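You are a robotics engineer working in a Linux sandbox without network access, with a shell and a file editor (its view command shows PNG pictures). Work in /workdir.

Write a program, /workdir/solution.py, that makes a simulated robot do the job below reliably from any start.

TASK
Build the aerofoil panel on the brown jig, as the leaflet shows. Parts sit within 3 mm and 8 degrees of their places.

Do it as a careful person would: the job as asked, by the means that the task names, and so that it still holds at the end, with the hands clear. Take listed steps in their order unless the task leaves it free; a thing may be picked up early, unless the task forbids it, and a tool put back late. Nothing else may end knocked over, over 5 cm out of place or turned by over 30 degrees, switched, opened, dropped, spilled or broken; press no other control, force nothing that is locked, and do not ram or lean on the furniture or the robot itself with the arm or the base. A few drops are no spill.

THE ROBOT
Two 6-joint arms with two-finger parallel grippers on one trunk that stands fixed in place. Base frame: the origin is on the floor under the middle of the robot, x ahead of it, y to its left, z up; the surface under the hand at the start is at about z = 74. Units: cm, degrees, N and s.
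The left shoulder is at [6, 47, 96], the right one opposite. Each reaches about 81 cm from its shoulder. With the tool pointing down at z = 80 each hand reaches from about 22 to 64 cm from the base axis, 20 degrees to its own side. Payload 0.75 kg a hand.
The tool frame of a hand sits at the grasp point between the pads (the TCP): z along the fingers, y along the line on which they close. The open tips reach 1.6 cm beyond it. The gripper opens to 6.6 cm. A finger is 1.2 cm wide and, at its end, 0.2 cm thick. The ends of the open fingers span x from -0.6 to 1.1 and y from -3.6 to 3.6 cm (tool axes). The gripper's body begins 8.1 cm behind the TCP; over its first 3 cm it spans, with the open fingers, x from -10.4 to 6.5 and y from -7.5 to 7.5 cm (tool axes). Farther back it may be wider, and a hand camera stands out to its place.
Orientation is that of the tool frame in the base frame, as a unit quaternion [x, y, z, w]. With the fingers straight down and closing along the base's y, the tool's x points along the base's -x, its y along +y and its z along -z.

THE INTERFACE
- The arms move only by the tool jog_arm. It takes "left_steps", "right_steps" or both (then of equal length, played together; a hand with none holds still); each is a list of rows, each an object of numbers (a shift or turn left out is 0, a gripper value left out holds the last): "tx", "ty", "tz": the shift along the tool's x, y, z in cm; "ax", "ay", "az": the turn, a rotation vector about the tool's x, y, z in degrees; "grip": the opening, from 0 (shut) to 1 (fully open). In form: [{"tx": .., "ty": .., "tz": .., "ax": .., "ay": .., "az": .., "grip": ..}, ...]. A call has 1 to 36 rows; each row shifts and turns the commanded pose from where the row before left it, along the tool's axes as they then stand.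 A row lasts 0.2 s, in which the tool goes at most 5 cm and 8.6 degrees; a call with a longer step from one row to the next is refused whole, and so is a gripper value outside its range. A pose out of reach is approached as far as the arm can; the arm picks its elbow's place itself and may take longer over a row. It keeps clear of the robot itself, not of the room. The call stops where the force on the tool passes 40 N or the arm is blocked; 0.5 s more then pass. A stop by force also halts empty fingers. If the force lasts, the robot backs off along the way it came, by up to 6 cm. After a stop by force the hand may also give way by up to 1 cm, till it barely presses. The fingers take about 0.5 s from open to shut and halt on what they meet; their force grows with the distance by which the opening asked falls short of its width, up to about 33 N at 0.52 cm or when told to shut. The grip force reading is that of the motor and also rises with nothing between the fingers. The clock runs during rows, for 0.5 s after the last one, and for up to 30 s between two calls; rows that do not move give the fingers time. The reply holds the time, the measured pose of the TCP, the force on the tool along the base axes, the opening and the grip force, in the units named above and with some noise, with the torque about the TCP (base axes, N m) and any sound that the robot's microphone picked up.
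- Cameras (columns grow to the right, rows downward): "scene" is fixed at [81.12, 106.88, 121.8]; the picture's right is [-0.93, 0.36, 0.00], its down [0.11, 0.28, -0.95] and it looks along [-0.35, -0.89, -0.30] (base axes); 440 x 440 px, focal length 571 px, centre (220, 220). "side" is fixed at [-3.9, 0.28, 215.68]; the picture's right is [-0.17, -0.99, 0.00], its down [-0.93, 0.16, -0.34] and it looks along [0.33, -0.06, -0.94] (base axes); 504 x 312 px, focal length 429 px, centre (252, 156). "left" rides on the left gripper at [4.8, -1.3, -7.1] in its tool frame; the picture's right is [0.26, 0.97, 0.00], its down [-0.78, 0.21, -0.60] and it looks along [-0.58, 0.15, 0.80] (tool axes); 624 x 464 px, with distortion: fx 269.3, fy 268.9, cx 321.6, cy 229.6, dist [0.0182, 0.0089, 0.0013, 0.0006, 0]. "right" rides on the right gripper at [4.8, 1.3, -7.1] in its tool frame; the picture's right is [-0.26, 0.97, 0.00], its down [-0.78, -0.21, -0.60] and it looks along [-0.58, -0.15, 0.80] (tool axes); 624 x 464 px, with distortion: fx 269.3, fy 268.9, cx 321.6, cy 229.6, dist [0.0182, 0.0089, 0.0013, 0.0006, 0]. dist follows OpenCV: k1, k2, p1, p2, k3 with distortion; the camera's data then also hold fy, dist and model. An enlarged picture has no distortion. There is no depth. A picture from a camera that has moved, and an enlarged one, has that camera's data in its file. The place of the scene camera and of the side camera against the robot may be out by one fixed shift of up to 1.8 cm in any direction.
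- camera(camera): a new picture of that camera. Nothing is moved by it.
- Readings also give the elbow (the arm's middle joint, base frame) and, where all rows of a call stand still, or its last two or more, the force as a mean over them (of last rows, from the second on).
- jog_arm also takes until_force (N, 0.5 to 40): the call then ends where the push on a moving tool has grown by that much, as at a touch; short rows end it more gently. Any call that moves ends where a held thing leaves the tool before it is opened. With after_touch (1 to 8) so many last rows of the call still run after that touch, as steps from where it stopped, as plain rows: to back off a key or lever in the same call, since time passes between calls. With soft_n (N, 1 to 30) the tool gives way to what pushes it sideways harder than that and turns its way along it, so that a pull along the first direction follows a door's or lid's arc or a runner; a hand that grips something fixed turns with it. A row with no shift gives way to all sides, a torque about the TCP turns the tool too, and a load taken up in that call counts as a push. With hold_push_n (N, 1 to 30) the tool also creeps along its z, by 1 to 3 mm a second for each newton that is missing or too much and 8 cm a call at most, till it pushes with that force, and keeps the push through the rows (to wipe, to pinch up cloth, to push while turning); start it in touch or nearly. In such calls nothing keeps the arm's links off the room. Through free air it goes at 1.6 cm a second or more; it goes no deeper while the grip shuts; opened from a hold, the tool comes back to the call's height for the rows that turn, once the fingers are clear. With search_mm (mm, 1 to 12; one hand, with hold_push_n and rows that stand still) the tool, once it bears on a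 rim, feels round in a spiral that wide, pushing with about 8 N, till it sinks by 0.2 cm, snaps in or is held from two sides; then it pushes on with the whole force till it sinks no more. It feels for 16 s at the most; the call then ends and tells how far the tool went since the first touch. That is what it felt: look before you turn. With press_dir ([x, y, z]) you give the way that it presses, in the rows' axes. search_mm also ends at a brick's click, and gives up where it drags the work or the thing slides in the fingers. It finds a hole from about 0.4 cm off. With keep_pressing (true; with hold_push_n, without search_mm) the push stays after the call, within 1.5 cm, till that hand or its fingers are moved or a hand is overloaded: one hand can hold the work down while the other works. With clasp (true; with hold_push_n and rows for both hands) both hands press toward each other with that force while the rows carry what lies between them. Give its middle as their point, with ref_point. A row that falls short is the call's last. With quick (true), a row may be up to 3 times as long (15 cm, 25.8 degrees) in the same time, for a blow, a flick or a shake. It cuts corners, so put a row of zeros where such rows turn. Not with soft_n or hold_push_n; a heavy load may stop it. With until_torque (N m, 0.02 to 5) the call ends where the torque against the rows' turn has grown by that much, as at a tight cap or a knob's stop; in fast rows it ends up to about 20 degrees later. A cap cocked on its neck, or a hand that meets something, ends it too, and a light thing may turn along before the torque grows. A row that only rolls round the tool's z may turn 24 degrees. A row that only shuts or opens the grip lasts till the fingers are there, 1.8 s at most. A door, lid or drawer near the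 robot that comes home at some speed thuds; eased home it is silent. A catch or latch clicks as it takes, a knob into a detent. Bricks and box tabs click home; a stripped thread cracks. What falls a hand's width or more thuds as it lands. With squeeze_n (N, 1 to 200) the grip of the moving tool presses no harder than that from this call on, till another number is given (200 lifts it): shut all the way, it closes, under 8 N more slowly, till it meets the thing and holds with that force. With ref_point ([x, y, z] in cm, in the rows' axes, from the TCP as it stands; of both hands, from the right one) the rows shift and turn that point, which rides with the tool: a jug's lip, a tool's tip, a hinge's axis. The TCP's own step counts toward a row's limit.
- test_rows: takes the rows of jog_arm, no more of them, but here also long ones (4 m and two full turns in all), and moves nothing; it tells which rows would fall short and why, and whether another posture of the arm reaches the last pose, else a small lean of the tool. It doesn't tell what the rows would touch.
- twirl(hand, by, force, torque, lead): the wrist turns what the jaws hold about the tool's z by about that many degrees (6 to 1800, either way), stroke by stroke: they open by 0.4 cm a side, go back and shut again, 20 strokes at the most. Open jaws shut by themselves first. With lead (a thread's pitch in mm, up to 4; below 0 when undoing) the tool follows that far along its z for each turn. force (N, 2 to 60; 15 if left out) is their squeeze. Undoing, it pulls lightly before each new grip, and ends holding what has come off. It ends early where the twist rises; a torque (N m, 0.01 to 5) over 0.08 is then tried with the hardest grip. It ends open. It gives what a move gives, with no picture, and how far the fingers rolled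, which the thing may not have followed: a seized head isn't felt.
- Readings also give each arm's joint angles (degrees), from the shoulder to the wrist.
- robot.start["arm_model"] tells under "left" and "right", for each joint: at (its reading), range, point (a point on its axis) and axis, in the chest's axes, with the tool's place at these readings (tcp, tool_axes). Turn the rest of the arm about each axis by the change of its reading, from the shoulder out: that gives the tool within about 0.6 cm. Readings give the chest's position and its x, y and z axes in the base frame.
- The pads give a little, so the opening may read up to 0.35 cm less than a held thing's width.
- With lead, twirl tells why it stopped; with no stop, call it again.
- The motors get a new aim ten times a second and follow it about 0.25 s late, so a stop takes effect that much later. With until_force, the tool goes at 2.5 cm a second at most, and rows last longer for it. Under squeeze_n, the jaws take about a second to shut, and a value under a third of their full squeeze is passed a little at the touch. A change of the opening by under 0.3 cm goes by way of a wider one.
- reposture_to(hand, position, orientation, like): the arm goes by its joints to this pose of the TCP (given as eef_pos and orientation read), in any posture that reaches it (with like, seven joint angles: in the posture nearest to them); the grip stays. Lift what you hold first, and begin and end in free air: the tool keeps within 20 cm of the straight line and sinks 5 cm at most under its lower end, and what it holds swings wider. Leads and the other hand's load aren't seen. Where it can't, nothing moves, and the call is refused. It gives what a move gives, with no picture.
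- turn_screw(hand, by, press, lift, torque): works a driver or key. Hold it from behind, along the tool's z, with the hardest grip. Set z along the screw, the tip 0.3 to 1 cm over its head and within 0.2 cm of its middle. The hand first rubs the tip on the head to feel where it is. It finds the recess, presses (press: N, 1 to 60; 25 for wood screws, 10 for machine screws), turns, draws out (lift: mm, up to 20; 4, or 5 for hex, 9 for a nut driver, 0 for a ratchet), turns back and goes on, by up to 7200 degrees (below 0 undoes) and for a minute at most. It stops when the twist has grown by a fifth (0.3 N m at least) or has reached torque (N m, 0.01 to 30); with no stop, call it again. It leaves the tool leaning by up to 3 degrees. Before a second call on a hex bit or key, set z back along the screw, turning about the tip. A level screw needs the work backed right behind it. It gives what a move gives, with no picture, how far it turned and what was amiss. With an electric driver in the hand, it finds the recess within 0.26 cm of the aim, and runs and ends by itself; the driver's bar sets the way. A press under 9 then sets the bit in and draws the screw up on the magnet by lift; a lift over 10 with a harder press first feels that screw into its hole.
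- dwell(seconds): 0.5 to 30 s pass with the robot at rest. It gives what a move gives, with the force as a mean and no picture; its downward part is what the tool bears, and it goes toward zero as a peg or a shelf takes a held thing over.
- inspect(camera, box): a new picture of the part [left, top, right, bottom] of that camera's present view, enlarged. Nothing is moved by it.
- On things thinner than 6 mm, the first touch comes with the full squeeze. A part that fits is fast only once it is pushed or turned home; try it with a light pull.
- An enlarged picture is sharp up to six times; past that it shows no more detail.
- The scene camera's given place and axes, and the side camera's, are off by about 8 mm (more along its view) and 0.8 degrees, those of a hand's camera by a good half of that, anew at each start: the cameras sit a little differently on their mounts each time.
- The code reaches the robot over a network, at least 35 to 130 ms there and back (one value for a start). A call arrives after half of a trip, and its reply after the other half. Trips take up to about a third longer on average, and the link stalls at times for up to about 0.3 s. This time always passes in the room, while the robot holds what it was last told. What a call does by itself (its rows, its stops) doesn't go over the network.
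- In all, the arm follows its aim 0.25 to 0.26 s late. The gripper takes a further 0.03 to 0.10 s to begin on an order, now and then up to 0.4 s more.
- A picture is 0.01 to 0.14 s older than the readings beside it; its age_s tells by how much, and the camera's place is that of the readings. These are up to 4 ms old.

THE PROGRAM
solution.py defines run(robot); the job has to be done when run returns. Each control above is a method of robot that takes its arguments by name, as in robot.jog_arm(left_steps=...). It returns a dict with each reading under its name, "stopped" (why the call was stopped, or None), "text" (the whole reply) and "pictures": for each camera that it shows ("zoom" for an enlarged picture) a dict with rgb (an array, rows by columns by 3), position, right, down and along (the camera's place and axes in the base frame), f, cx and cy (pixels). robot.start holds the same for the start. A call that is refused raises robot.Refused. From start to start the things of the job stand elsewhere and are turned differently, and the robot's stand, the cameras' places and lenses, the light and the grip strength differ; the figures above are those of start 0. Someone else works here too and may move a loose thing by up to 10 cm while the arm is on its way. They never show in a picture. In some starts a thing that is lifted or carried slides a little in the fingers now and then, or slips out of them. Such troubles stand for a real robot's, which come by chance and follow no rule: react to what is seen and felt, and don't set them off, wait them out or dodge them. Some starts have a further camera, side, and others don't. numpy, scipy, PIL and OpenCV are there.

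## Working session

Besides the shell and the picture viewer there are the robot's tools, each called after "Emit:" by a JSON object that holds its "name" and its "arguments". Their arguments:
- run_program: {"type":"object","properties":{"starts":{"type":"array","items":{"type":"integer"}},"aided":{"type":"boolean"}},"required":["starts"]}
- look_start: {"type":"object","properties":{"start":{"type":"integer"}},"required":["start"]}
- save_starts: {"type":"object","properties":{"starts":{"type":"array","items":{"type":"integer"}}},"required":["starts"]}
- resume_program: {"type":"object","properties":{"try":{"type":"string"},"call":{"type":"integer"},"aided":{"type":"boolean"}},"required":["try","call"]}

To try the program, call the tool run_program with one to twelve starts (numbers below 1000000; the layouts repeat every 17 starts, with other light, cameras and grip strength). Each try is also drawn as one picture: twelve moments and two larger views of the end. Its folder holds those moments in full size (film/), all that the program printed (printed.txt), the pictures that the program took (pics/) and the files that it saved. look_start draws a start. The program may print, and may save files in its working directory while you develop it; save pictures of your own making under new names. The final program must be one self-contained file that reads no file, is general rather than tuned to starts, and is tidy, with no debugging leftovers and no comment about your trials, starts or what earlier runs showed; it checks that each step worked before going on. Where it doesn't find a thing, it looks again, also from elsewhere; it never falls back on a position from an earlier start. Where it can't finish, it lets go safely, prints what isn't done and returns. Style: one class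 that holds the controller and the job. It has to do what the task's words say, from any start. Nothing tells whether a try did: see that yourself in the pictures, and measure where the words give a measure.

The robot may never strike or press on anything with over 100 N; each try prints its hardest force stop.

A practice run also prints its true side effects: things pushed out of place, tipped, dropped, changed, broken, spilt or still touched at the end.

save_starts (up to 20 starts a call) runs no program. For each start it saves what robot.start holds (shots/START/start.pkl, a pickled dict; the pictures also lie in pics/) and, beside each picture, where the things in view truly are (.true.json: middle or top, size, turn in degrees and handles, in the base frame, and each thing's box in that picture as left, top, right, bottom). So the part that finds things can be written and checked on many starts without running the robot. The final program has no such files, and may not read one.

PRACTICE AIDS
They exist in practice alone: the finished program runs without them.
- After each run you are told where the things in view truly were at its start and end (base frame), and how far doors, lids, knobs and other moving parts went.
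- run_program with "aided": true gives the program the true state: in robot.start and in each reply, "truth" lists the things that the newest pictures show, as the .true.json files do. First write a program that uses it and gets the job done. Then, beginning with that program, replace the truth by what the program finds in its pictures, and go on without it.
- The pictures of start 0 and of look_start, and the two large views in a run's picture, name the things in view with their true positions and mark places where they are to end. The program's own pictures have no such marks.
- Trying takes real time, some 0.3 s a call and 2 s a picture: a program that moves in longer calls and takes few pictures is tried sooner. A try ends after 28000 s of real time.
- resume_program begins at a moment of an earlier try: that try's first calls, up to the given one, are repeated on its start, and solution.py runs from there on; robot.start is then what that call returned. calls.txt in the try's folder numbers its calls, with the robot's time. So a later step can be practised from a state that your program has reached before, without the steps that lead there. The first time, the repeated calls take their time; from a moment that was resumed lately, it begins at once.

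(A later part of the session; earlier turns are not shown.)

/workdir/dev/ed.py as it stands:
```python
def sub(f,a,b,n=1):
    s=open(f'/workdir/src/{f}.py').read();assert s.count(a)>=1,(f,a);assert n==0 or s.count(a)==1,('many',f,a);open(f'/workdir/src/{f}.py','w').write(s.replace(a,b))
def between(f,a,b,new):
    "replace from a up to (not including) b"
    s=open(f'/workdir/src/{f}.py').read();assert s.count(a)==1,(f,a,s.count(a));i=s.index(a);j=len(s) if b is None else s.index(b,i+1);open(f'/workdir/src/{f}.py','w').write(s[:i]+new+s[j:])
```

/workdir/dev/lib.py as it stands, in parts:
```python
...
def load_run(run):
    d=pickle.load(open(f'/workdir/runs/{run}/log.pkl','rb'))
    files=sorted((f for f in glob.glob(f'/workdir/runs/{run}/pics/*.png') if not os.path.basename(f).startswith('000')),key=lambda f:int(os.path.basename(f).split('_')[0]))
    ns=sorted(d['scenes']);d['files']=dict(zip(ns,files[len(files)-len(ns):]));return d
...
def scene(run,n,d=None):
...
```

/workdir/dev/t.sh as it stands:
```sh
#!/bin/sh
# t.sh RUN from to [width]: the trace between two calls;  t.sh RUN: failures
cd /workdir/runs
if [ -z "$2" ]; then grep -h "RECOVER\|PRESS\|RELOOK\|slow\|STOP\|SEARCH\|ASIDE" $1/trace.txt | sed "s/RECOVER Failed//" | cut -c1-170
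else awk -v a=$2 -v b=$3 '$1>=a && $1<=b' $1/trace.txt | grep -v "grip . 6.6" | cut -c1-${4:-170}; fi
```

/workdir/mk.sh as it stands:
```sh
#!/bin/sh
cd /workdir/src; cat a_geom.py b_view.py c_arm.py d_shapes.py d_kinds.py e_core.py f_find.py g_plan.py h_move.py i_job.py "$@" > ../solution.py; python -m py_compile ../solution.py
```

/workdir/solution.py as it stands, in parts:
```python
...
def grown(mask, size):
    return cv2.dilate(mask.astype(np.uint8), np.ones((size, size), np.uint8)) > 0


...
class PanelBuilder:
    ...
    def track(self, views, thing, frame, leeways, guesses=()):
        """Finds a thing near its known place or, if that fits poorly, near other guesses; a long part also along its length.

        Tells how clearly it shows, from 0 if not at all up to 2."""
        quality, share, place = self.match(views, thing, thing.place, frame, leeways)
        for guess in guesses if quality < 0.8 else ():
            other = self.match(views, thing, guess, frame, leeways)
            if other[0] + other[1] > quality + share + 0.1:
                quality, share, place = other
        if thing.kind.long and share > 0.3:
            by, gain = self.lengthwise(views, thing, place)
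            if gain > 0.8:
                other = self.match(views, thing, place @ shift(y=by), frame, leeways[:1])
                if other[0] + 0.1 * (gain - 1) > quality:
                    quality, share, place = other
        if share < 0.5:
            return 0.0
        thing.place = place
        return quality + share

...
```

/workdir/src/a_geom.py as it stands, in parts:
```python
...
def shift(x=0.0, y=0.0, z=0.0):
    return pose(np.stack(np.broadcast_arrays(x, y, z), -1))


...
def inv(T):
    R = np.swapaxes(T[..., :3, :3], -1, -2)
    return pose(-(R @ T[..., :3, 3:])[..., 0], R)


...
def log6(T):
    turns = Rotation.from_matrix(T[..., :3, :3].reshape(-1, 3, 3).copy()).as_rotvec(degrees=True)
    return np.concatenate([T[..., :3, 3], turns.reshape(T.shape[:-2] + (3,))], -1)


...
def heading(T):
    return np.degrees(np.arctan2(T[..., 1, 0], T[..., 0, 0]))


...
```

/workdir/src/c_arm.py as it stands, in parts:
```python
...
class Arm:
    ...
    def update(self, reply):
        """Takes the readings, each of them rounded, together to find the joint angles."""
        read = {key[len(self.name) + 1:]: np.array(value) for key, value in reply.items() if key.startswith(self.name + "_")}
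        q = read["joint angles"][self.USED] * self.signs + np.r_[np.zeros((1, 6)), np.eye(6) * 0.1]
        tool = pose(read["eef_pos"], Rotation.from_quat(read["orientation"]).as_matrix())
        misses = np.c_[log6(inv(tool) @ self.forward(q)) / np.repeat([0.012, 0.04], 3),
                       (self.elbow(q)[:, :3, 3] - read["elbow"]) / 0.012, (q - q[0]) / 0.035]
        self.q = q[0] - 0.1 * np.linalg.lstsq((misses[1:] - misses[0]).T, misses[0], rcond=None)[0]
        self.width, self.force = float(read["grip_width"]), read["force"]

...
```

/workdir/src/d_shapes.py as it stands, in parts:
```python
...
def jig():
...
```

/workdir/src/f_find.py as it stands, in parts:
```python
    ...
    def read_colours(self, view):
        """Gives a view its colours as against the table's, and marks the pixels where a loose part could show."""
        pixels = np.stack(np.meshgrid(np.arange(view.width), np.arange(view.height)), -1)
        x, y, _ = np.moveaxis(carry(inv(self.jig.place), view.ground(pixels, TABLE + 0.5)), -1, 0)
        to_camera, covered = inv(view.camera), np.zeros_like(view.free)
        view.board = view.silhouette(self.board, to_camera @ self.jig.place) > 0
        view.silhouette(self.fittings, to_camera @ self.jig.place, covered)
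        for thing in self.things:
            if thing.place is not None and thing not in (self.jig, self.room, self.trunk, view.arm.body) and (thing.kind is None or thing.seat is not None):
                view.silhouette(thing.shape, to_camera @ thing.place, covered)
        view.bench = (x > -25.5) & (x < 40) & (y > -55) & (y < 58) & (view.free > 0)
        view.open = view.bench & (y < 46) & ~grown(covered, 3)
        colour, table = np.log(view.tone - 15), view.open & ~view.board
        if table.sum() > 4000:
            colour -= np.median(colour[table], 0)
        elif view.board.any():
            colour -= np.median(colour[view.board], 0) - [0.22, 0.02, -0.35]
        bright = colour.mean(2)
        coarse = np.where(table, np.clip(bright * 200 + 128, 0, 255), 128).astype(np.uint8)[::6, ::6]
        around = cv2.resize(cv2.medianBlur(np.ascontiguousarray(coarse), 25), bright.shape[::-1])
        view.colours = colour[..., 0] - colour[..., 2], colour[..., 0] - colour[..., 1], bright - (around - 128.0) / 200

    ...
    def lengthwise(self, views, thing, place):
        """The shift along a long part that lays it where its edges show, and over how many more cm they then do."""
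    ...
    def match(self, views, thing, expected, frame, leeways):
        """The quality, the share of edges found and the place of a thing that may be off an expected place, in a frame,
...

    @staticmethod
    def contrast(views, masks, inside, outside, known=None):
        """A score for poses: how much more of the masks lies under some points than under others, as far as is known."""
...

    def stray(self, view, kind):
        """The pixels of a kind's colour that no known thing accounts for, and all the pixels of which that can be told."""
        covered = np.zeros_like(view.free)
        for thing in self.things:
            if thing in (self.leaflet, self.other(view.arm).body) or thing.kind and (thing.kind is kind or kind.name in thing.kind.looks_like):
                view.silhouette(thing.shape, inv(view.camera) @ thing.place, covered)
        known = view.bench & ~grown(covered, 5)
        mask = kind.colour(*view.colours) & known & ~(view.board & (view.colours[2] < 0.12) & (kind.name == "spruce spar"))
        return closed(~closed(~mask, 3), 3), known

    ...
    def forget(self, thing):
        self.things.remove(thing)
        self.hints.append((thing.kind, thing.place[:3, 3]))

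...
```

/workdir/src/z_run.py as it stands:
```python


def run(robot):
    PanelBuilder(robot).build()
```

```bash
cd /workdir; cat src/h_move.py
```

```text
    # ------------------------------------------------------------ fine moves

    def glide(self, arm, *goals, **options):
        """Takes a hand along straight lines through poses."""
        tools = []
        for a, b in zip((arm.tool(), *goals), goals):
            distance, angle = apart(a, b)
            tools.extend(a @ exp6(log6(inv(a) @ b) * np.linspace(0, 1, int(max(distance / 0.9, angle / 4)) + 2)[1:, None]))
        postures = arm.joints(np.array(tools))
        if arm.room(postures).min() < -8:
            raise Failed(f"a way is out of the {arm.name} arm's reach")
        self.follow(arm, postures, arm.sag, **options)

    def nudge(self, arm, goal):
        """One correction of the aim toward a pose; a joint that has to turn back is first taken across its play."""
        miss = arm.joints(goal) - arm.q
        if not abs(miss).max() < 20 or abs(arm.load()).max() > 6:
            raise Failed(f"the {arm.name} arm does not get to a pose")
        crossing = np.where(abs(miss) > 0.04, np.sign(miss) * Arm.PLAY - arm.slack, 0)
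        self.drive(arm, self.spaced(arm, [arm.aim, arm.aim + 0.9 * miss + 0.8 * crossing]))

    def correct(self, arm, goal, tolerance, tries=4, points=((0, 0, 1.6),), sink=0.0):
        """Corrects a hand till some points of it are near enough; it may stay too low by sink."""
        for k in range(tries):
            miss = carry(arm.tool(), points) - carry(goal, points)
            low = np.clip(-miss[:, 2].mean(), 0, sink)
            if np.linalg.norm((miss + [0, 0, low]) * [1, 1, 0.3 if sink else 1], axis=1).max() < tolerance * (1 + 0.1 * k):
                break
            self.nudge(arm, shift(z=-low) @ goal)

    def steady(self, arm, *target, **options):
        """The same in free air, where the arm's load can be read off."""
        self.correct(arm, *target, **options)
        arm.sag = arm.load()

    def lower(self, arm, goal, push=0.6, way=np.array([0, 0, -1.0])):
        """Takes a hand down, or another way, to a pose, or till the aim lies that far ahead because it bears on something."""
        for _ in range(18):
            rest = (goal - arm.tool())[:3, 3] @ way
            if rest < 0.05 or arm.strain() @ way > push:
                break
            self.nudge(arm, pose(-way * max(rest - 0.45, -0.1)) @ goal)

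    # ------------------------------------------------------------ handling the parts

    def measure_hold(self, arm, views=None, fresh=False):
        """Finds how a part lies in the fingers: flat between the pads, but it may have slid or turned there, and one
        that was just picked up may be the other way round. Tells whether it lies much as before, so that the plan still holds."""
        self.check_grip(arm)
        thing, views, pads = arm.held, views or [self.look(arm)], shift(0.24, 0, 1.2)
        thing.place = arm.tool() @ arm.anchor
        leeways = [0.25, 0.04, 0.25, 0.7, 4, 0.7], [0.7, 0.04, 0.7, 0.7, 13, 0.7]
        if not self.track(views, thing, arm.tool() @ pads, leeways, thing.place @ thing.kind.twins if fresh else ()):
            raise Failed("a held part does not show")
        arm.hold = inv(arm.tool()) @ thing.place
        if apart(arm.hold, arm.anchor)[1] > 90:
            arm.anchor = arm.hold
            return False
        slide = log6(inv(pads) @ arm.hold @ inv(arm.anchor) @ pads) * [1, 0, 1, 0, 1, 0]
        if np.linalg.norm(slide[:3]) < 0.45 and abs(slide[4]) < 7:
            return True
        arm.anchor = pads @ exp6(slide) @ inv(pads) @ arm.anchor
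        return False

    def check_grip(self, arm):
        """A part that has left the fingers is to be looked for along the way since it was last felt there."""
        thing = arm.held
        if not arm.grips(arm.span):
            arm.held = None
            self.hints.extend((thing.kind, spot) for spot in np.linspace(thing.felt_at, thing.place[:3, 3], 3)[:-1])
            self.forget(thing)
            raise Failed(f"a {thing.kind.name} is no longer in the fingers")
        thing.felt_at = thing.place[:3, 3]

    def close_on(self, arm, thing, grasp, away):
        """Brings the open fingers round a part, along a way that a function of the distance gives, and shuts them."""
        tool, width, _ = grasp
        goal = thing.place @ tool
        self.glide(arm, away(goal, 3.5), away(goal, 2.6), width=opened(width))
        self.steady(arm, away(goal, 2.4), 0.25, sink=0.4)
        self.glide(arm, away(goal, 0.35))
        self.steady(arm, goal, 0.12)
        off = log6(inv(arm.tool()) @ goal)
        if np.linalg.norm(off[:3]) > 0.6:
            raise Failed("the fingers did not get round a part")
        self.drive(arm, [], 2, 0, squeeze_n=thing.kind.squeeze)
        if not arm.grips(width):
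            self.grip(arm, opened(width))
            self.glide(arm, away(goal, 6))
            raise Failed("the fingers did not close on a part")
        arm.held, arm.span, arm.misses, thing.stuck = thing, width, 0, False
        arm.hold = arm.anchor = exp6(off * [1, 0, 1, 0, 1, 0]) @ inv(tool)
        self.check_grip(arm)

    def open_to_look(self, arm, poses, width):
        """A picture from the first of some poses that will do, with the fingers as far out of the way as there is room for."""
        for tool in poses[arm.room(arm.joints(poses)) > 0]:
            for opening, need in ((6.6, 0.5), (opened(width), 0.1)):
                if self.free_room(arm, tool[None], opening)[0] > need:
                    self.travel(arm, tool, width=opening)
                    return self.look(arm)
        raise Failed(f"the {arm.name} hand has no room in front of a part")

    def pick(self, arm, thing, place, grasp):
        """Looks at a part once more from close by and, if it lies as planned for, takes and lifts it."""
        thing.place = place
        self.tried.append((arm, grasp[0]))
        self.park(self.other(arm))
        self.find_again(self.open_to_look(arm, backed(place @ grasp[0], np.array([6.5, 5.5, 4.5, 3.5, 2.6])), grasp[1]), thing)
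        distance, angle = apart(place, thing.place)
        if distance < 1.0 and angle < 10:
            self.close_on(arm, thing, grasp, backed)
            self.glide(arm, shift(z=5) @ arm.tool())
            self.measure_hold(arm, fresh=True)

    def hand_over(self, giver, taker, place, grasp):
        thing = giver.held
        self.tried.append((taker, grasp[0]))
        self.park(taker)
        self.travel(giver, place @ inv(giver.hold))
        if not self.measure_hold(giver):
            return
        view = self.open_to_look(taker, thing.place @ grasp[0] @ shift(z=-np.array([6, 5, 4])), grasp[1])
        held_at = thing.place
        if not self.track([view], thing, held_at @ grasp[0], [[0.3, 0.3, 0.3, 1, 1, 1]]):
            raise Failed("the second hand does not see the part")
        along = (inv(held_at) @ thing.place)[1, 3]
        if thing.kind.long and abs(along) > 1.2:
            giver.hold = giver.anchor = giver.hold @ shift(y=along)
            return self.move_hands()
        taker.trim, thing.place = held_at @ inv(thing.place), held_at
        self.close_on(taker, thing, grasp, lambda tool, distance: tool @ shift(z=-distance))
        giver.held = None
        self.grip(giver, opened(giver.span, 0.8))
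        self.glide(giver, giver.tool() @ shift(z=-7))
        self.park(giver)
        self.measure_hold(taker)

    def let_go(self, arm, by):
        """Eases off, so that the fingers don't sink as they open, and opens them till they are free."""
        self.follow(arm, [arm.q], arm.sag)
        self.grip(arm, opened(arm.span, by))
        if arm.width > opened(arm.span, by) + 0.2:
            self.grip(arm, opened(arm.width, 0.5))
        arm.held = None
        self.glide(arm, backed(arm.tool(), 6))

    def put_down(self, arm, place):
        self.park(self.other(arm))
        self.travel(arm, shift(z=4) @ place @ inv(arm.hold))
        if self.measure_hold(arm):
            self.glide(arm, shift(z=0.7) @ place @ inv(arm.hold))
            self.lower(arm, shift(z=-0.5) @ place @ inv(arm.hold), 0.35)
            self.let_go(arm, 1.4)

    def set_aside(self, arm):
        """Lets go of whatever a hand holds just above a free part of the table."""
        x, y, yaw = grid(np.arange(-21, 16, 3), np.arange(-48, 46, 3), np.arange(0, 360, 45))
        depth = max(carry(arm.hold, arm.held.shape.cloud)[:, 2].max(), 1.7)
        tools = self.jig.place @ shift(x, y, depth + 0.4 - BOARD) @ pointing(yaw)
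        tools = tools[arm.room(arm.joints(tools)) > 8]
        tools = tools[np.argsort(np.linalg.norm(tools[:, :3, 3] - carry(self.jig.place, (-5, 30 * arm.side, 0)), axis=1))]
        self.park(self.other(arm))
        for some in np.array_split(tools, 30):
            some = some[self.clearance(arm.held.shape, shift(z=1.6) @ some @ arm.hold, [arm.held, arm.body], 1.9) >= 1.9]
            some = some[self.free_room(arm, shift(z=1.2) @ some) > 1.4] if len(some) else some
            if len(some):
                self.travel(arm, shift(z=5) @ some[0])
                self.glide(arm, shift(z=1.2) @ some[0])
                self.lower(arm, some[0], 0.35)
                self.forget(arm.held)
                return self.let_go(arm, 2.5)
        raise Failed("there is no room to put a part down")

    def look_from(self, *arms):
        """Pictures from hands that are over the jig, each measured against it."""
        views = [self.look(arm) for arm in arms]
        for view in views:
            self.calibrate(view)
        return views

    def watch(self, arm):
        """Measures the jig and the hold in one picture; the other hand looks at the end of a long part."""
        return self.measure_hold(arm, self.look_from(*[self.other(arm)] * arm.held.kind.long, arm))

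    def misfit(self, thing, place):
        """How far the ends of a part lie beside, and how far above, where they would at a place."""
        ends = thing.shape.ends()
        misses = min(carry(thing.place @ thing.kind.turns, ends) - carry(place, ends), key=lambda each: abs(each).sum())
        return np.linalg.norm(misses[:, :2], axis=1).max(), misses[:, 2].max()

    def rub(self, arm, size):
        """Moves a hand's aim to and fro, along the span and across it, while it bears on something."""
        tool, load = arm.tool(), arm.load()
        moves = [shift(y=size), shift(y=-size), shift(0.6 * size, 0.6 * size), shift(-0.6 * size, -0.6 * size),
                 shift(-0.6 * size, 0.4 * size), shift(0.6 * size, -0.4 * size), shift()]
        self.follow(arm, np.repeat(arm.joints(np.array(moves) @ tool), 3, 0), load)

    def insert(self, arm, seat, goal):
        """Lines a held part up over its seat, lowers it in, and lets go once it is seen to be in."""
        thing, helper = arm.held, self.other(arm)
        drop = goal[2, 3] - (self.jig.place @ seat.place)[2, 3]

        def above(height):
            return shift(z=height - drop) @ goal @ inv(arm.hold)

        if not thing.kind.long:
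            self.park(helper)
        self.travel(arm, above(seat.depth + 4))
        if thing.kind.long:
            self.travel(helper, self.viewpoint(helper, carry(self.jig.place, (seat.place[0, 3], 17 * helper.side, 1)), 21), width=6.6)
            if not self.watch(arm):
                return
        self.glide(arm, above(seat.depth + 1.3))
        for _ in range(3):
            for height, tolerance in ((0.9, 0.2), (0.65, 0.075)):
                if not self.watch(arm):
                    return
                self.steady(arm, above(seat.depth + height), tolerance, 9, carry(arm.hold, thing.shape.ends()), 0.4)
            for size in (0, 0.3, 0.5):
                if size:
                    self.rub(arm, size)
                self.lower(arm, above(drop - 0.15))
                self.watch(arm)
                beside, over = self.misfit(thing, goal)
                if beside < 0.3 and over < 0.6 * (seat.depth - drop):
                    self.let_go(arm, 0.5)
                    self.grip(arm, 6.6)
                    return self.settle(thing, seat, self.look_from(*[helper] * thing.kind.long, arm))
            self.glide(arm, shift(z=seat.depth + 1.3 - (thing.place[2, 3] - goal[2, 3] + drop)) @ arm.tool())
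        arm.misses += 1
        raise Failed(f"the {seat.name} does not go in")

    def point_at(self, spot, but=None):
        """Brings the shut fingers of a hand to just above a spot on the jig. Gives the arm and its pose at the spot."""
        yaw, lean, toward = grid(np.arange(-180, 180, 30), np.arange(0, 41, 10), (-45, 0, 45))
        tools = pose(spot) @ leaning(yaw, lean, toward) @ shift(-0.24, 0, -1.62)
        costs = self.access_costs(but, np.eye(4)[None], tools, np.zeros(len(tools)), 0)[0] + np.tile(lean / 10, 2)
        if not np.isfinite(costs.min()):
            raise Failed("no hand can get at a part to press on it")
        arm, tool = self.arms[costs.argmin() // len(tools)], tools[costs.argmin() % len(tools)]
        self.park(self.other(arm))
        self.travel(arm, shift(z=3.5) @ tool, width=0)
        self.look_from(arm)
        self.glide(arm, shift(z=0.9) @ tool)
        self.steady(arm, shift(z=0.7) @ tool, 0.12, sink=0.3)
        return arm, tool

    def shove(self, spot, way, distance):
        """Pushes a spot of a part sideways."""
        arm, tool = self.point_at(spot - 1.2 * way)
        self.steady(arm, tool, 0.12)
        self.lower(arm, pose((distance + 1.2) * way) @ tool, 0.7, way)
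        clear = pose(-0.8 * way) @ arm.tool()
        self.glide(arm, clear, shift(z=5) @ clear)

    def press(self, thing, place):
        """Shoves a part toward its place if it can be; else presses on it where it lies highest, and draws it that way."""
        there = min(thing.place @ thing.kind.turns, key=lambda each: apart(each, place)[1])
        for spot, way in thing.kind.shoves:
            way = place[:3, :3] @ way
            distance = (carry(place, spot) - carry(there, spot)) @ way
            if distance > 0.16:
                return self.shove(carry(there, spot), way, distance)
        depths = (carry(there, thing.kind.spots) - carry(place, thing.kind.spots))[:, 2]
        spot = thing.kind.spots[depths.argmax()]
        arm, tool = self.point_at(carry(there, spot), thing)
        self.lower(arm, shift(z=-max(depths.max(), 0) - 0.4) @ tool, 0.7)
        way = (carry(place, spot * [1, 1, 0]) - carry(there, spot * [1, 1, 0]))[:2]
        if np.linalg.norm(way) > 0.15:
            self.correct(arm, shift(*np.clip(way, -0.5, 0.5)) @ arm.tool(), 0.07, 5)
        self.glide(arm, shift(z=5) @ arm.tool())

    def look_at_seat(self, thing):
        """New pictures of a part on the jig, of a long part one of either end."""
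        x, y = (inv(self.jig.place) @ thing.place)[:2, 3]
        spots = [(self.right, -14), (self.left, 14)] if thing.kind.long else [(self.left if y > 8 else self.right, y)]
        views = []
        for arm, y in spots:
            views.append(self.view_of(arm, x, y, 22, 0, self.random.uniform(0, 30), self.random.uniform(-60, 60)))
            self.calibrate(views[-1])
        return views

    def measure_seat(self, views, thing, place):
        """How far a part that should be at a place lies beside it and above it; infinitely far if it does not show."""
        guesses = list(place @ thing.kind.twins) + ([thing.place] if max(self.misfit(thing, place)) > 0.5 else [])
        thing.place = place
        if self.track(views, thing, place, [[0.15, 0.15, 0.2, 1, 1.5, 0.7], thing.kind.play], guesses) > thing.kind.clarity:
            beside, over = self.misfit(thing, place)
            if over > -0.2:
                return beside, over
        return np.inf, np.inf

    def settle(self, thing, seat, views):
        """Makes sure that a part lies in its seat: presses it home if it is a little off, and looks again if in doubt."""
        place, thing.seat, thing.stuck = self.jig.place @ seat.place, None, True
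        beside, over = self.measure_seat(views, thing, place)
        for attempt in range(5):
            if attempt:
                if beside < 2:
                    self.press(thing, place)
                beside, over = self.measure_seat(self.look_at_seat(thing), thing, place)
            if max(beside, over) < 0.19 + 0.02 * attempt:
                thing.place, thing.seat = place, seat
                return
        raise Failed(f"the {seat.name} does not sit in its place")
```

```bash
cd /workdir; cat dev/ed.py; cat src/x1.py; cat dev/k0.py dev/k1.py; cat dev/lib.py; grep -n "heading(" src/*.py dev/*.py | head
```

```text
def sub(f,a,b,n=1):
    s=open(f'/workdir/src/{f}.py').read();assert s.count(a)>=1,(f,a);assert n==0 or s.count(a)==1,('many',f,a);open(f'/workdir/src/{f}.py','w').write(s.replace(a,b))
def between(f,a,b,new):
    "replace from a up to (not including) b"
    s=open(f'/workdir/src/{f}.py').read();assert s.count(a)==1,(f,a,s.count(a));i=s.index(a);j=len(s) if b is None else s.index(b,i+1);open(f'/workdir/src/{f}.py','w').write(s[:i]+new+s[j:])


import base64, zlib


def f2(v, n=2):
    return '[' + ' '.join(f'{x:.{n}f}'.replace('0.', '.', 1) if abs(x) < 1 else f'{x:.{n}f}' for x in np.ravel(v)) + ']'


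class Exp(PanelBuilder):
    """Logs everything into trace.txt, and scenes into log.pkl."""
    def __init__(self, robot):
        if STATE:
            fake = dict(f=1, cx=1, cy=1, right=[1, 0, 0], down=[0, 1, 0], along=[0, 0, 1], position=[0, 0, 0], rgb=np.zeros((9, 9, 3)))
            robot.start = dict(robot.start, pictures=dict(left=fake, right=fake))
        super().__init__(robot)
        self.scenes, self.trace, self.depth, self.log = {}, open('trace.txt', 'w'), 0, []
        self.snaps, self.out, self.inject, self.step, self.matches = {}, '', None, None, []
        self.chance = np.random.default_rng(int(abs(self.left.q).sum() * 100))
        self.drops = [int(self.chance.choice(g)) for g in DROPS]
    def say(self, *a):
        print(f'{self.robot.n:4d}', ' ' * self.depth, *a, file=self.trace, flush=True)
    def rel(self, T):
        v = log6(inv(self.jig.place) @ T); return f2(v[:3]) + f2(v[3:], 1)
    def drive(self, arm, aims, rest=0, width=None, **o):
        q0, a0 = arm.q.copy(), arm.aim.copy()
        if arm.held and not self.other(arm).held and width is None and self.step in self.drops and apart(arm.forward(q0), arm.forward(aims[-1]))[0] > 4.5 and self.chance.random() < .55: self.inject = arm.span
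        try:
            super().drive(arm, aims, rest, width, **o)
        except Failed:
            self.say('STOP', [s for s in self.robot.last['text'].split('\n') if 'reach' in s or 'stop' in s or 'heard' in s]); raise
        finally:
            self.log.append(dict(n=self.robot.n, arm=arm.name, q0=q0, a0=a0, q=arm.q.copy(), aim=arm.aim.copy(), slack=arm.slack.copy(), rest=rest, rows=len(aims), held=arm.held is not None, adrift=arm.adrift, force=arm.force, width=arm.width, tool=arm.tool(), strain=-arm.strain()[2], text=self.robot.last['text']))
        if width is not None and not len(aims): self.say('grip', arm.name[0], width, '->', arm.width, self.robot.last[arm.name + '_gripper_force'])
    def look(self, arm):
        view = super().look(arm); view.n = self.robot.n; self.keep(view); return view
    def keep(self, view):
        self.scenes[view.n] = dict(camera=view.camera, arm=view.arm.name, mount=view.arm.mount, width=view.arm.width, jig=self.jig.place, ref=len(self.reference.edges),
                                   hold=view.arm.hold if view.arm.held else None, bodies=[(a.width, a.body.place) for a in self.arms],
                                   things=[(t.kind.name, t.place, t.seat is not None, self.holder(t) is not None) for t in self.things if t.kind],
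                                   fixtures={k: getattr(self, k).place for k in ('leaflet', 'rack', 'stand')})
    def calibrate(self, view, start=None):
        fit, c0 = view.fit, view.camera
        def spy(*a): self.fitted = fit(*a); return self.fitted
        view.fit = spy; ok = super().calibrate(view, start); view.fit = fit; self.keep(view); f = self.fitted; d = log6(inv(c0) @ view.camera)
        if not ok or (self.rack.place is not None and (f.share < .6 or abs(d[:3]).max() > .12)): self.say('cal', view.arm.name[0], ok, f'{f.share:.2f}', f.count, f2(d))
        return ok
    def match(self, *a):
        r = super().match(*a); self.matches.append(r); return r
    def track(self, views, thing, frame, *sigmas):
        view, b, self.matches = views[0], thing.place, []
        ok = super().track(views, thing, frame, *sigmas)
        q, s, p = next((m for m in self.matches if m[2] is thing.place), max(self.matches, key=lambda m: m[0] + m[1])); d = log6(inv(frame) @ p @ inv(b) @ frame)
        for v in views: self.keep(v)
        self.say('track', view.arm.name[0], 'ok' if ok else 'FAILED', f2([s, q]), f2(d[:3]) + f2(d[3:], 1), '@', self.rel(thing.place)); return ok
    def call(self, name, **a):
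        rows = a.get('left_steps') or a.get('right_steps')
        if self.inject and rows and len(rows) >= 5:
            i = self.chance.integers(len(rows) - 4); rows[i]['grip'] = min(1., (self.inject + 1.3) / 6.6); rows[i + 3]['grip'] = 0.
            self.drops.remove(self.step); self.say('DROP row', i, 'of', len(rows)); self.out += f' D{self.step}@{self.robot.n}'
        self.inject = None
        return super().call(name, **a)
    def rub(self, arm, size):
        T = arm.tool(); super().rub(arm, size); self.say('rub', size, f2(arm.tool()[:3, 3] - T[:3, 3]))
    def note(self, thing):
        super().note(thing)
        if thing in self.things: self.say('note', thing.kind.name, f'{thing.merit:.2f}', self.rel(thing.place), thing in self.things)
    def find_again(self, view, thing):
        b = thing.place
        try: super().find_again(view, thing)
        finally: self.keep(view); self.say('again', f'{thing.merit:.2f}', f2(log6(inv(b) @ thing.place)))
    def steady(self, arm, goal, *a, **k):
        n = self.robot.n; super().steady(arm, goal, *a, **k); T = arm.tool()
        self.say('steady', self.robot.n - n, f2(T[:3, 3] - goal[:3, 3]), f2(log6(T @ inv(goal))[3:], 1))
    def lower(self, arm, goal, *a, **k):
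        n = len(self.log); super().lower(arm, goal, *a, **k)
        self.say('lower', ' '.join(f2(l['tool'][:3, 3] - goal[:3, 3])[:-1] + f" s{l['strain']:.1f}]" for l in self.log[n:]))
    def misfit(self, thing, place):
        m = super().misfit(thing, place)
        if 0 < m[0] < 9: self.say('misfit', f2(m))
        return m
    def press(self, thing, place):
        self.say('PRESS', thing.kind.name); self.out += ' P'; super().press(thing, place)
    def shove(self, spot, way, d):
        self.say('SHOVE', f2(way), f2(d)); self.out += 'S'; super().shove(spot, way, d)
    def look_at_seat(self, thing):
        self.say('RELOOK', thing.kind.name); self.out += ' L'; return super().look_at_seat(thing)
    def route(self, arm, goal, width):
        t = time.process_time()
        try: r = super().route(arm, goal, width); return r
        finally:
            if time.process_time() - t > 1: self.say('slow route', f'{time.process_time() - t:.1f}')
    def recover(self):
        e = sys.exc_info()[1]; self.say('RECOVER', repr(e))
        if not isinstance(e, Failed): self.out += ' EXC'; self.say(traceback.format_exc())
        super().recover()
    def get_bearings(self):
        if STATE: self.restore(pickle.loads(zlib.decompress(base64.b64decode(STATE))))
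        else: super().get_bearings()
    def survey(self):
        if not STATE: super().survey(); self.out += f' s:{self.robot.n}'
    def search(self, kind, count=1):
        if len(self.loose(kind)) < count: self.say('SEARCH', kind.name, count)
        super().search(kind, count)
    def check_panel(self):
        self.snaps[20] = self.snapshot(); self.say('=== 20 check'); super().check_panel()
    def fill(self, seat):
        k = self.steps.index(seat)
        if self.filled(seat) or (ONLY and k not in ONLY): return
        self.step = k; self.snaps.setdefault(k, self.snapshot()); n = self.robot.n; self.say(f'=== {k} {seat.name} {seat.place[1, 3]:.1f}')
        try: super().fill(seat)
        finally:
            if self.robot.n - n > 60 or self.failures: self.out += f' {k}:{self.robot.n - n}' + '!' * self.failures
    def snapshot(self):
        arms = [{k: getattr(a, k) for k in 'errors trim slack sag parked adrift aim mount q width'.split()} for a in self.arms]
        return dict(arms=arms, cov=self.covariance, fix={k: getattr(self, k).place for k in ('jig', 'room', 'leaflet', 'rack', 'stand')}, hints=[(k.name, p) for k, p in self.hints],
                    things=[(t.kind.name, t.place, t.merit, None if t.seat is None else self.steps.index(t.seat)) for t in self.things if t.kind], n=self.robot.n)
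    def restore(self, s):
        for a, d in zip(self.arms, s['arms']):
            a.__dict__.update(d)
        self.covariance, self.hints, self.robot.n = s['cov'], [(self.kinds[k], p) for k, p in s.get('hints', [])], s['n']
        for k, T in s['fix'].items(): getattr(self, k).place = T
        for name, T, merit, k in s['things']:
            t = Thing(self.kinds[name].shape, T, self.kinds[name]); t.merit, t.seat = merit, None if k is None else self.steps[k]; self.things.append(t)
            if t.seat and 'rib' in name: self.reference = Shape().add(self.reference, np.eye(4)).add(t.shape, t.seat.place)
        self.move_hands()


def traced(name):
    def f(self, *a):
        arm = a[0]; g = a[-1]
        extra = f"tip{f2(carry(g[0], (.24, 0, 1.62)), 1)} z{f2(g[0][:3, 2], 1)} cam{f2(g[0][:3, 0], 1)}" if isinstance(g, tuple) else ''
        self.say(name.upper(), arm.name, extra); self.depth += 1
        try: return getattr(PanelBuilder, name)(self, *a)
        finally: self.depth -= 1
    f.__name__ = name
    setattr(Exp, name, f)


for _n in ('pick', 'hand_over', 'put_down', 'insert', 'set_aside'): traced(_n)


def run(robot):
    import io, contextlib
    B = Exp(Recorder(robot)); t0 = time.process_time(); text = io.StringIO()
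    try:
        with contextlib.redirect_stdout(text): B.build()
    except Exception:
        traceback.print_exc(limit=-3, file=sys.stdout)
    print('jig', f2(B.jig.place[:2, 3], 1), B.out, f'cpu {time.process_time() - t0:.0f}', text.getvalue().strip().split('\n')[-1][:70])
    pickle.dump(dict(log=B.log, scenes=B.scenes, snaps=B.snaps), open('log.pkl', 'wb'))
from lib import *
CASES={'032_start110':('foam block',(73.3,-27.1,75.3),(54.5,-13),598),'032_start111':('plywood rib',(48,10.9,76.3),(49.5,-13),560),'032_start112':('plywood rib',(50.6,42.7,74.2),(49.5,-8),430),
'032_start113':('end rib',(50.5,27.6,75.9),(49.5,-8),456),'032_start114':('end rib',(53.2,19.2,76.7),(49.5,-8),418),'032_start115':('end rib',(37.2,-3.9,74.7),(49.5,-8),460),
'032_start116':('plywood rib',(53,29.1,76.3),(54.5,-13),430),'032_start117':('plywood rib',(60.6,13.4,74.6),(59.5,-8),369)}
def true_spot(run,J):
    k,p,j,n=CASES[run];return carry(J,(p[0]-j[0]+.2,p[1]-j[1],p[2]-75.85))
def best_views(run,d,count=3):
    k,p,j,n0=CASES[run];c=[]
    for n,s in d['scenes'].items():
        if n>n0 and s['hold'] is None:
            P=true_spot(run,s['jig']);q=carry(inv(s['camera']),P);u=269*q[:2]/max(q[2],1)+(321,229)
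            if q[2]>5 and 150<u[0]<480 and 40<u[1]<220 and q[2]<38: c.append((n,unit(s['camera'][:3,3]-P),q[2]))
    if not c: return []
    out=[min(c,key=lambda e:e[2])]
    while len(out)<min(count,len(c)): out.append(min(c,key=lambda e:max(e[1]@o[1] for o in out)))
    return [e[0] for e in out]
if __name__=='__main__':
    ims=[]
    for run in CASES:
        d=load_run(run);ns=best_views(run,d);print(run,ns)
        for n in ns[:1]:
            B,v=scene(run,n,d);B.read_colours(v);im=(255*(np.clip(v.rgb,0,255)/255)**.7).astype(np.uint8);u=v.project(true_spot(run,B.jig.place)).astype(int)
            m=B.kinds[CASES[run][0]].colour(*v.colours);im2=im.copy();im2[m]=(255,0,0)
            l,t=np.clip(u-(170,110),0,(624-340,464-220));ims+=[im[t:t+220,l:l+340],im2[t:t+220,l:l+340]]
    tile(ims,4,'../tmp/m.png')
from k0 import *
import lib
ims=[]
for run in list(CASES)[:] if len(sys.argv)<2 else ['032_start'+a for a in sys.argv[1:]]:
    d=load_run(run);ns=best_views(run,d);vs=[]
    if len(ns)<2: continue
    for n in ns:
        B,v=scene(run,n,d);kind=B.kinds[CASES[run][0]];P=true_spot(run,B.jig.place)
        B.things=[t for t in B.things if not(t.kind is kind and np.linalg.norm(t.place[:3,3]-P)<3)];B.read_colours(v);vs.append(v)
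    lib.DEBUG=[];t0=time.time();B.find_fallen(vs,kind)
    print(run,f'{time.time()-t0:.1f}s',' | '.join(f'{m:.2f} {c:.2f}' for m,c,t in lib.DEBUG),end='  ')
    t=max((e[2] for e in lib.DEBUG),key=lambda t:t.merit);print((carry(t.place,(kind.shape.cloud.min(0)+kind.shape.cloud.max(0))/2)-P).round(1),t in B.things)
    if t not in B.things: B.things.append(t)
    for v in vs:
        im=draw(B,v);u=v.project(P).astype(int);l,t=np.clip(u-(150,100),0,(624-300,464-200));ims+=[im[t:t+200,l:l+300]]
tile(ims,6,'../tmp/m.png')
import pickle,time,sys
exec(''.join(open(f'/workdir/src/{n}.py').read() for n in('a_geom','b_view','c_arm','d_shapes','d_kinds','e_core','f_find','g_plan','h_move','i_job','y_debug')))
def load_shots(run):
    out={}
    for k,s in pickle.load(open(f'/workdir/runs/{run}/log.pkl','rb'))[1].items():
        v=View(s['pic']);v.camera,v.fingers,v.zoom,v.info=s['camera'],s['fingers'],s['zoom'],s;out[k]=v;v.free=v.valid.copy()
        for t in v.pixel(v.fingers): cv2.fillConvexPoly(v.free,np.clip(t,-3000,3000).astype(np.int32),0)
    return out
def ortho(v,T,u,w,ppc=90,name=None,items=()):
    "plane x-z of the frame T (in room)"
    U,W=np.meshgrid(np.arange(*u,1/ppc),np.arange(w[1],w[0],-1/ppc))
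    P=carry(T,np.stack([U,0*U,W],-1))
    im=np.clip(v.sample(v.rgb,v.project(P)),0,255)
    im=(255*(im/255)**.7).astype(np.uint8).copy()
    for a in range(int(np.ceil(u[0])),int(u[1])+1):
        x=int(round((a-u[0])*ppc));im[::4,min(x,im.shape[1]-1)]=(255,0,0);cv2.putText(im,str(a),(x+2,12),0,.45,(255,0,0))
    for a in range(int(np.ceil(w[0])),int(w[1])+1):
        y=int(round((w[1]-a)*ppc));im[min(y,im.shape[0]-1),::4]=(255,0,0);cv2.putText(im,str(a),(2,y-2),0,.45,(255,0,0))
    for poly in items:
        for a,b in zip(poly,np.roll(poly,-1,0)):
            for t in np.linspace(0,1,int(np.linalg.norm(np.subtract(a,b))*ppc/4)+2):
                p=np.array(a)*(1-t)+np.array(b)*t
                x,y=int(round((p[0]-u[0])*ppc)),int(round((w[1]-p[1])*ppc))
                if 0<=x<im.shape[1] and 0<=y<im.shape[0]: im[y,x]=(0,255,0)
    if name: Image.fromarray(im).save(name)
    return im
def tile(ims,cols,name,scale=1):
    h=max(i.shape[0] for i in ims);w=max(i.shape[1] for i in ims)
    M=np.zeros((h*((len(ims)+cols-1)//cols),w*cols,3),np.uint8)
    for k,i in enumerate(ims): M[k//cols*h:k//cols*h+i.shape[0],k%cols*w:k%cols*w+i.shape[1]]=i
    Image.fromarray(cv2.resize(M,None,fx=scale,fy=scale,interpolation=cv2.INTER_AREA)).save(name)
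def bundle(make,par,free,views,places,reaches=(6,4,3,2,2),sig=(.15,.25),extra=None,part=(1,1,.01,.01,.01,5),world=None):
    """places: of the shape in each camera (start); world: the shape's place in the room (common prior)"""
    par=dict(par);places=list(places);nv=len(views)
    for reach in reaches:
        S=make(par);others=[make({**par,f:par[f]+1e-4}) for f in free];obs=[]
        for v,T in zip(views,places):
            scr=v.fingers if extra is None else np.concatenate([v.fingers,carry(inv(v.camera),extra)])
            P,N=v.edges(S,T,scr,2)
            a,b=S.edges[:,0],S.edges[:,1];d=b-a
            t=np.clip(((P[:,None]-a)*d).sum(2)/np.maximum((d*d).sum(1),1e-9),0,1);i=np.linalg.norm(a+t[...,None]*d-P[:,None],axis=2).argmin(1);t=t[np.arange(len(P)),i][:,None]
            D=np.array([(o.edges[i,0]*(1-t)+o.edges[i,1]*t-P)/1e-4 for o in others]).reshape(len(free),len(P),3)
            C=carry(T,P);z=v.zoom**.7;o,s=v.steps_across(v.pixel(C),N,reach*z)
            g=np.c_[N,-(N*C[:,:2]).sum(1)/C[:,2]]*(v.f/C[:,2:])@T[:3,:3]
            obs.append((o/z,np.clip((s-.03)/.08,0,1),np.c_[g,np.radians(np.cross(P,g)),np.einsum('knd,nd->nk',D,g)]/z))
        x=np.zeros(6*nv+6+len(free))
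        for it in range(12):
            w0=max(.5,reach*1.0*.75**it);H=np.eye(len(x))*1.;b=np.zeros(len(x));st=[]
            ii=np.arange(6*nv,6*nv+6);H[ii,ii]+=1/np.array(part)**2
            for k,(o,s,A) in enumerate(obs):
                ii=np.r_[6*k:6*k+6,6*nv+6:len(x)]
                r=o-(A@x[ii])[:,None];w=s*np.exp(-(r/w0)**2);j=w.argmax(1);a=np.arange(len(j));r=r[a,j];w=w[a,j]
                H[np.ix_(ii,ii)]+=A.T@(A*w[:,None])*2;b[ii]+=A.T@(w*r)*2;st.append((len(r),(w>.2).mean(),np.sqrt((w*r*r).sum()/max(w.sum(),1e-9))))
                e=log6(inv(places[k])@inv(views[k].camera)@world);W=np.linalg.inv(doubt(*sig));ii=np.r_[6*k:6*k+6,6*nv:6*nv+6];A=np.c_[np.eye(6),-np.eye(6)]
                H[np.ix_(ii,ii)]+=A.T@W@A;b[ii]+=A.T@W@(e-A@x[ii])
            x+=np.linalg.solve(H,b)
        places=[T@exp6(x[6*k:6*k+6]) for k,T in enumerate(places)];world=world@exp6(x[6*nv:6*nv+6])
        for i,f in enumerate(free): par[f]+=x[6*nv+6+i]
    sd=np.sqrt(np.diag(np.linalg.inv(H)))[6*nv+6:]
    print(' '.join(f'{k}={par[k]:.3f}'+(f'({s:.2f})' if s>.012 else '') for k,s in zip(free,sd)))
    print(' '.join(f'[{n} {a:.2f} {r:.2f}]' for n,a,r in st), log6(world))
    print(np.array([log6(inv(world)@v.camera@T) for v,T in zip(views,places)]))
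    return par,places,world
def search(v,S,world,r=.8,dyaw=20):
    best=None
    for yaw in np.arange(-dyaw,dyaw+1,5):
        T=inv(v.camera)@world@spin('z',yaw);a=np.arange(-r,r+.01,.08);Ts=T@shift(*grid(a,a))
        s=v.scores(*v.edges(S,T,v.fingers,6),Ts,2*v.zoom**.7)
        if best is None or s.max()>best[0]: best=s.max(),Ts[s.argmax()]
    return best[1]

import json,glob
class Stub: pass
def builder(st,J=None):
    r=Stub();r.start=pickle.load(open(f'/workdir/shots/{st%17}/start.pkl','rb'));B=PanelBuilder(r)
    if J is not None: B.jig.place=J;B.furnish()
    return B
def truth(st):
    T={}
    for f in glob.glob(f'/workdir/shots/{st%17}/pics/*.true.json'):
        for t in json.load(open(f))['things']: T[tuple(t['centre'])]=t
    return list(T.values())
def load_run(run):
    d=pickle.load(open(f'/workdir/runs/{run}/log.pkl','rb'))
    files=sorted((f for f in glob.glob(f'/workdir/runs/{run}/pics/*.png') if not os.path.basename(f).startswith('000')),key=lambda f:int(os.path.basename(f).split('_')[0]))
    ns=sorted(d['scenes']);d['files']=dict(zip(ns,files[len(files)-len(ns):]));return d
_B={}
def scene(run,n,d=None):
    "builder with the world as at picture n, and the view"
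    d=d or load_run(run);s=d['scenes'][n];f=d['files'][n]
    pic=json.load(open(f[:-3]+'json'));pic['rgb']=np.array(Image.open(f).convert('RGB'))
    st=int(run.split('start')[1].split('_')[0]);B=_B.get(st) or builder(st);_B[st]=B
    B.things=B.things[:8];B.jig.place=s['jig'];B.reference=B.jig.shape
    if s['jig'] is not None: B.furnish()
    for k,T in s['fixtures'].items(): getattr(B,k).place=T
    for a,(w,T) in zip(B.arms,s['bodies']): a.body.shape,a.body.place,a.width,a.held=gripper(opened(w,0)),T,w,None
    arm=getattr(B,s['arm']);arm.mount=s['mount']
    for name,T,seated,held in s['things']:
        t=Thing(B.kinds[name].shape,T,B.kinds[name]);t.seat=True if seated else None;B.things.append(t)
        if seated and 'rib' in name: B.reference=Shape().add(B.reference,np.eye(4)).add(t.shape,inv(B.jig.place)@T)
        if held:
            a=arm if s['hold'] is not None else B.other(arm);a.held=t;a.hold=inv(a.body.place)@T
    v=View(pic);v.camera,v.arm=s['camera'],arm;v.fingers=carry(inv(arm.mount),arm.body.shape.triangles);v.free=v.valid.copy()
    for t in v.pixel(v.fingers): cv2.fillConvexPoly(v.free,np.clip(t,-3000,3000).astype(np.int32),0)
    return B,v
def draw(B,v,scale=1,gamma=.75):
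    im=(255*(np.clip(v.rgb,0,255)/255)**gamma).astype(np.uint8);im=cv2.resize(im,None,fx=scale,fy=scale,interpolation=cv2.INTER_CUBIC)
    for t in B.things:
        if t.place is None or not len(t.shape.edges): continue
        T=inv(v.camera)@t.place;P,_,_=v.edges(t.shape,T,B.screens(v,t),3.5/scale)
        c=(255,0,255) if B.holder(t) else (0,255,255) if t.kind and t.seat is None else (0,255,0)
        for u in (v.pixel(carry(T,P))+.5)*scale-.5: im[int(round(u[1])),int(round(u[0]))]=c
    return im
src/a_geom.py:70:def heading(T):
dev/d2.py:22:                    if np.linalg.norm(x['centre']-W[:3,3])<3: out+=f"({wrap(heading(W)-x['yaw']-90):.0f})"
dev/p0_geom.py:51:def heading(T):
```

```bash
cd /workdir; cp -r src tmp/src_wip; cd dev; python - <<'P'
from ed import *
between('f_find','    def stray(self','    @staticmethod\n    def lying','')
sub('a_geom','''def heading(T):
    return np.degrees(np.arctan2(T[..., 1, 0], T[..., 0, 0]))


''','')
sub('f_find','''        self.things.remove(thing)
        self.hints''','''        self.things = [other for other in self.things if other is not thing]
        self.hints''')
sub('h_move','''        for _ in range(3):
            for height, tolerance''','''        for enough in (0.6, 0.75, 0.9):
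            for height, tolerance''')
sub('h_move','over < 0.6 * (seat.depth - drop)','over < enough * (seat.depth - drop)')
sub('c_arm','''        self.width, self.force = float(read["grip_width"]), read["force"]''','''        self.width = float(read["grip_width"])''')
sub('x1','force=arm.force, ','force=self.robot.last[arm.name + "_force"], ')
P
cat > /tmp/t.py <<'P'
from lib import *
run='032_start113';d=load_run(run);ns=[n for n in sorted(d['scenes']) if 130<=n<=140];print(ns)
P
python /tmp/t.py 2>&1 | tail -1; PYTHONPATH=. python /tmp/t.py; cd ..; dev/t.sh 032_start113 120 160 | grep -v "steady\|grip"
```

```text
ModuleNotFoundError: No module named 'lib'
 122   track l ok [.72 .68] [.05 -.01 -.38][.2 .1 -.0] @ [-3.18 .03 2.14][-.2 -.4 -.1]
 129   lower [.01 -.00 1.08 s0.0] [.09 .05 .66 s0.0] [.05 -.01 .34 s0.1] [.06 -.02 .34 s0.5] [.07 -.01 .33 s0.9]
 131   track l ok [.79 .76] [-.12 -.02 -.33][.3 -.4 -.1] @ [-3.24 .15 .61][.5 -.3 .2]
 131   misfit [.18 .35]
 137   misfit [.24 .37]
 137   track l ok [1.00 .92] [.04 .82 .12][-.5 -8.0 -.1] @ [-3.24 .82 .52][-.5 -8.0 -.1]
 137   misfit [.83 .26]
 137   PRESS spruce spar
 147   lower [-.14 -.20 .88 s-0.2] [.05 -.07 .52 s-0.1] [.05 -.06 .38 s0.1] [.09 -.03 .36 s0.5] [.10 .01 .32 s0.9]
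 153   RELOOK spruce spar
 158   misfit [.83 .26]
 158   track r ok [.82 .76] [-.01 -.04 -.01][-.0 -.4 .1] @ [-3.29 -.04 .39][-.0 -.4 .1]
 158   misfit [.05 -.00]
 158  === 1 end rib -16.2
 158  PICK left tip[-6.8 .0 1.2] z[.7 .0 -.7] cam[.7 .0 .7]
 160   track l ok [.93 .84] [.07 -.07 -.08][-.6 .1 -.2] @ [-1.48 26.42 -.27][-.7 .2 -.1]
 160   again 0.00 [.07 -.07 -.08 -.61 .10 -.16]Traceback (most recent call last):
  File "/tmp/t.py", line 1, in <module>
    from lib import *
  File "/workdir/dev/lib.py", line 2, in <module>
    exec(''.join(open(f'/workdir/src/{n}.py').read() for n in('a_geom','b_view','c_arm','d_shapes','d_kinds','e_core','f_find','g_plan','h_move','i_job','y_debug')))
    ~~~~^^^^^^^^^^^^^^^^^^^^^^^^^^^^^^^^^^^^^^^^^^^^^^^^^^^^^^^^^^^^^^^^^^^^^^^^^^^^^^^^^^^^^^^^^^^^^^^^^^^^^^^^^^^^^^^^^^^^^^^^^^^^^^^^^^^^^^^^^^^^^^^^^^^^^^^^^^^^^
  File "<string>", line 5, in <module>
ModuleNotFoundError: No module named 'cv2'
```

```bash
cd /workdir/dev; cat > m1.py <<'P'
from lib import *
run='032_start113';d=load_run(run);ns=[n for n in sorted(d['scenes']) if 130<=n<=140];print(ns)
vs=[]
for n in ns[-2:]:
    B,v=scene(run,n,d);vs.append(v)
t=[t for t in B.things if t.kind and t.kind.long and abs((inv(B.jig.place)@t.place)[0,3]+3.3)<.5][0]
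place=B.jig.place@B.steps[0].place
for _ in range(3):
    q,s,p=B.match(vs,t,place,place,[[0.15, 0.15, 0.2, 1, 1.5, 0.7], t.kind.play]);print(q,s,log6(inv(B.jig.place)@p).round(2))
    by,g=B.lengthwise(vs,t,p);print(by,g)
    q,s,p=B.match(vs,t,p@shift(y=by),place,[[0.15, 0.15, 0.2, 1, 1.5, 0.7]]);print(q,s,log6(inv(B.jig.place)@p).round(2))
P
python m1.py
```

```text
[130, 131, 136, 137]
0.9218933873058881 1.0 [-3.28 -0.03  0.39  0.28 -0.25 -0.06]
0.8 0.687411573660409
0.8495042510828142 0.8360655737704918 [-3.28  0.78  0.41 -0.16 -0.33 -0.08]
0.8655858877409965 1.0 [-3.24  0.21  0.46 -0.22 -7.84 -0.13]
0.4 0.43852085812111596
0.9137697198938004 0.9944444444444445 [-3.24  0.79  0.53 -0.47 -8.07 -0.11]
0.9216575840437091 0.9957627118644068 [-3.28  0.17  0.49  0.6  -1.27 -0.01]
0.4 0.04654121466774086
0.8376408822347972 0.8342541436464088 [-3.28  0.77  0.43 -0.2  -1.33 -0.07]
```

```bash
cd /workdir/dev; python - <<'P'
from ed import *
sub('f_find','            if gain > 0.8:','            if gain > 0.8 and abs(by) > 1:')
sub('f_find','''        view.bench = (x > -25.5) & (x < 40) & (y > -55) & (y < 58) & (view.free > 0)
        view.open = view.bench & (y < 46) & ~grown(covered, 3)''','''        view.bench = (x > -25.5) & (x < 40) & (y > -55) & (y < 58) & (view.free > 0)
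        view.open = view.bench & (y < 46) & ~grown(covered, 3)''')
P
cd ..; ./mk.sh z_run.py; grep -n "DEBUG" solution.py; wc -l solution.py
```

```text
2071 solution.py
```

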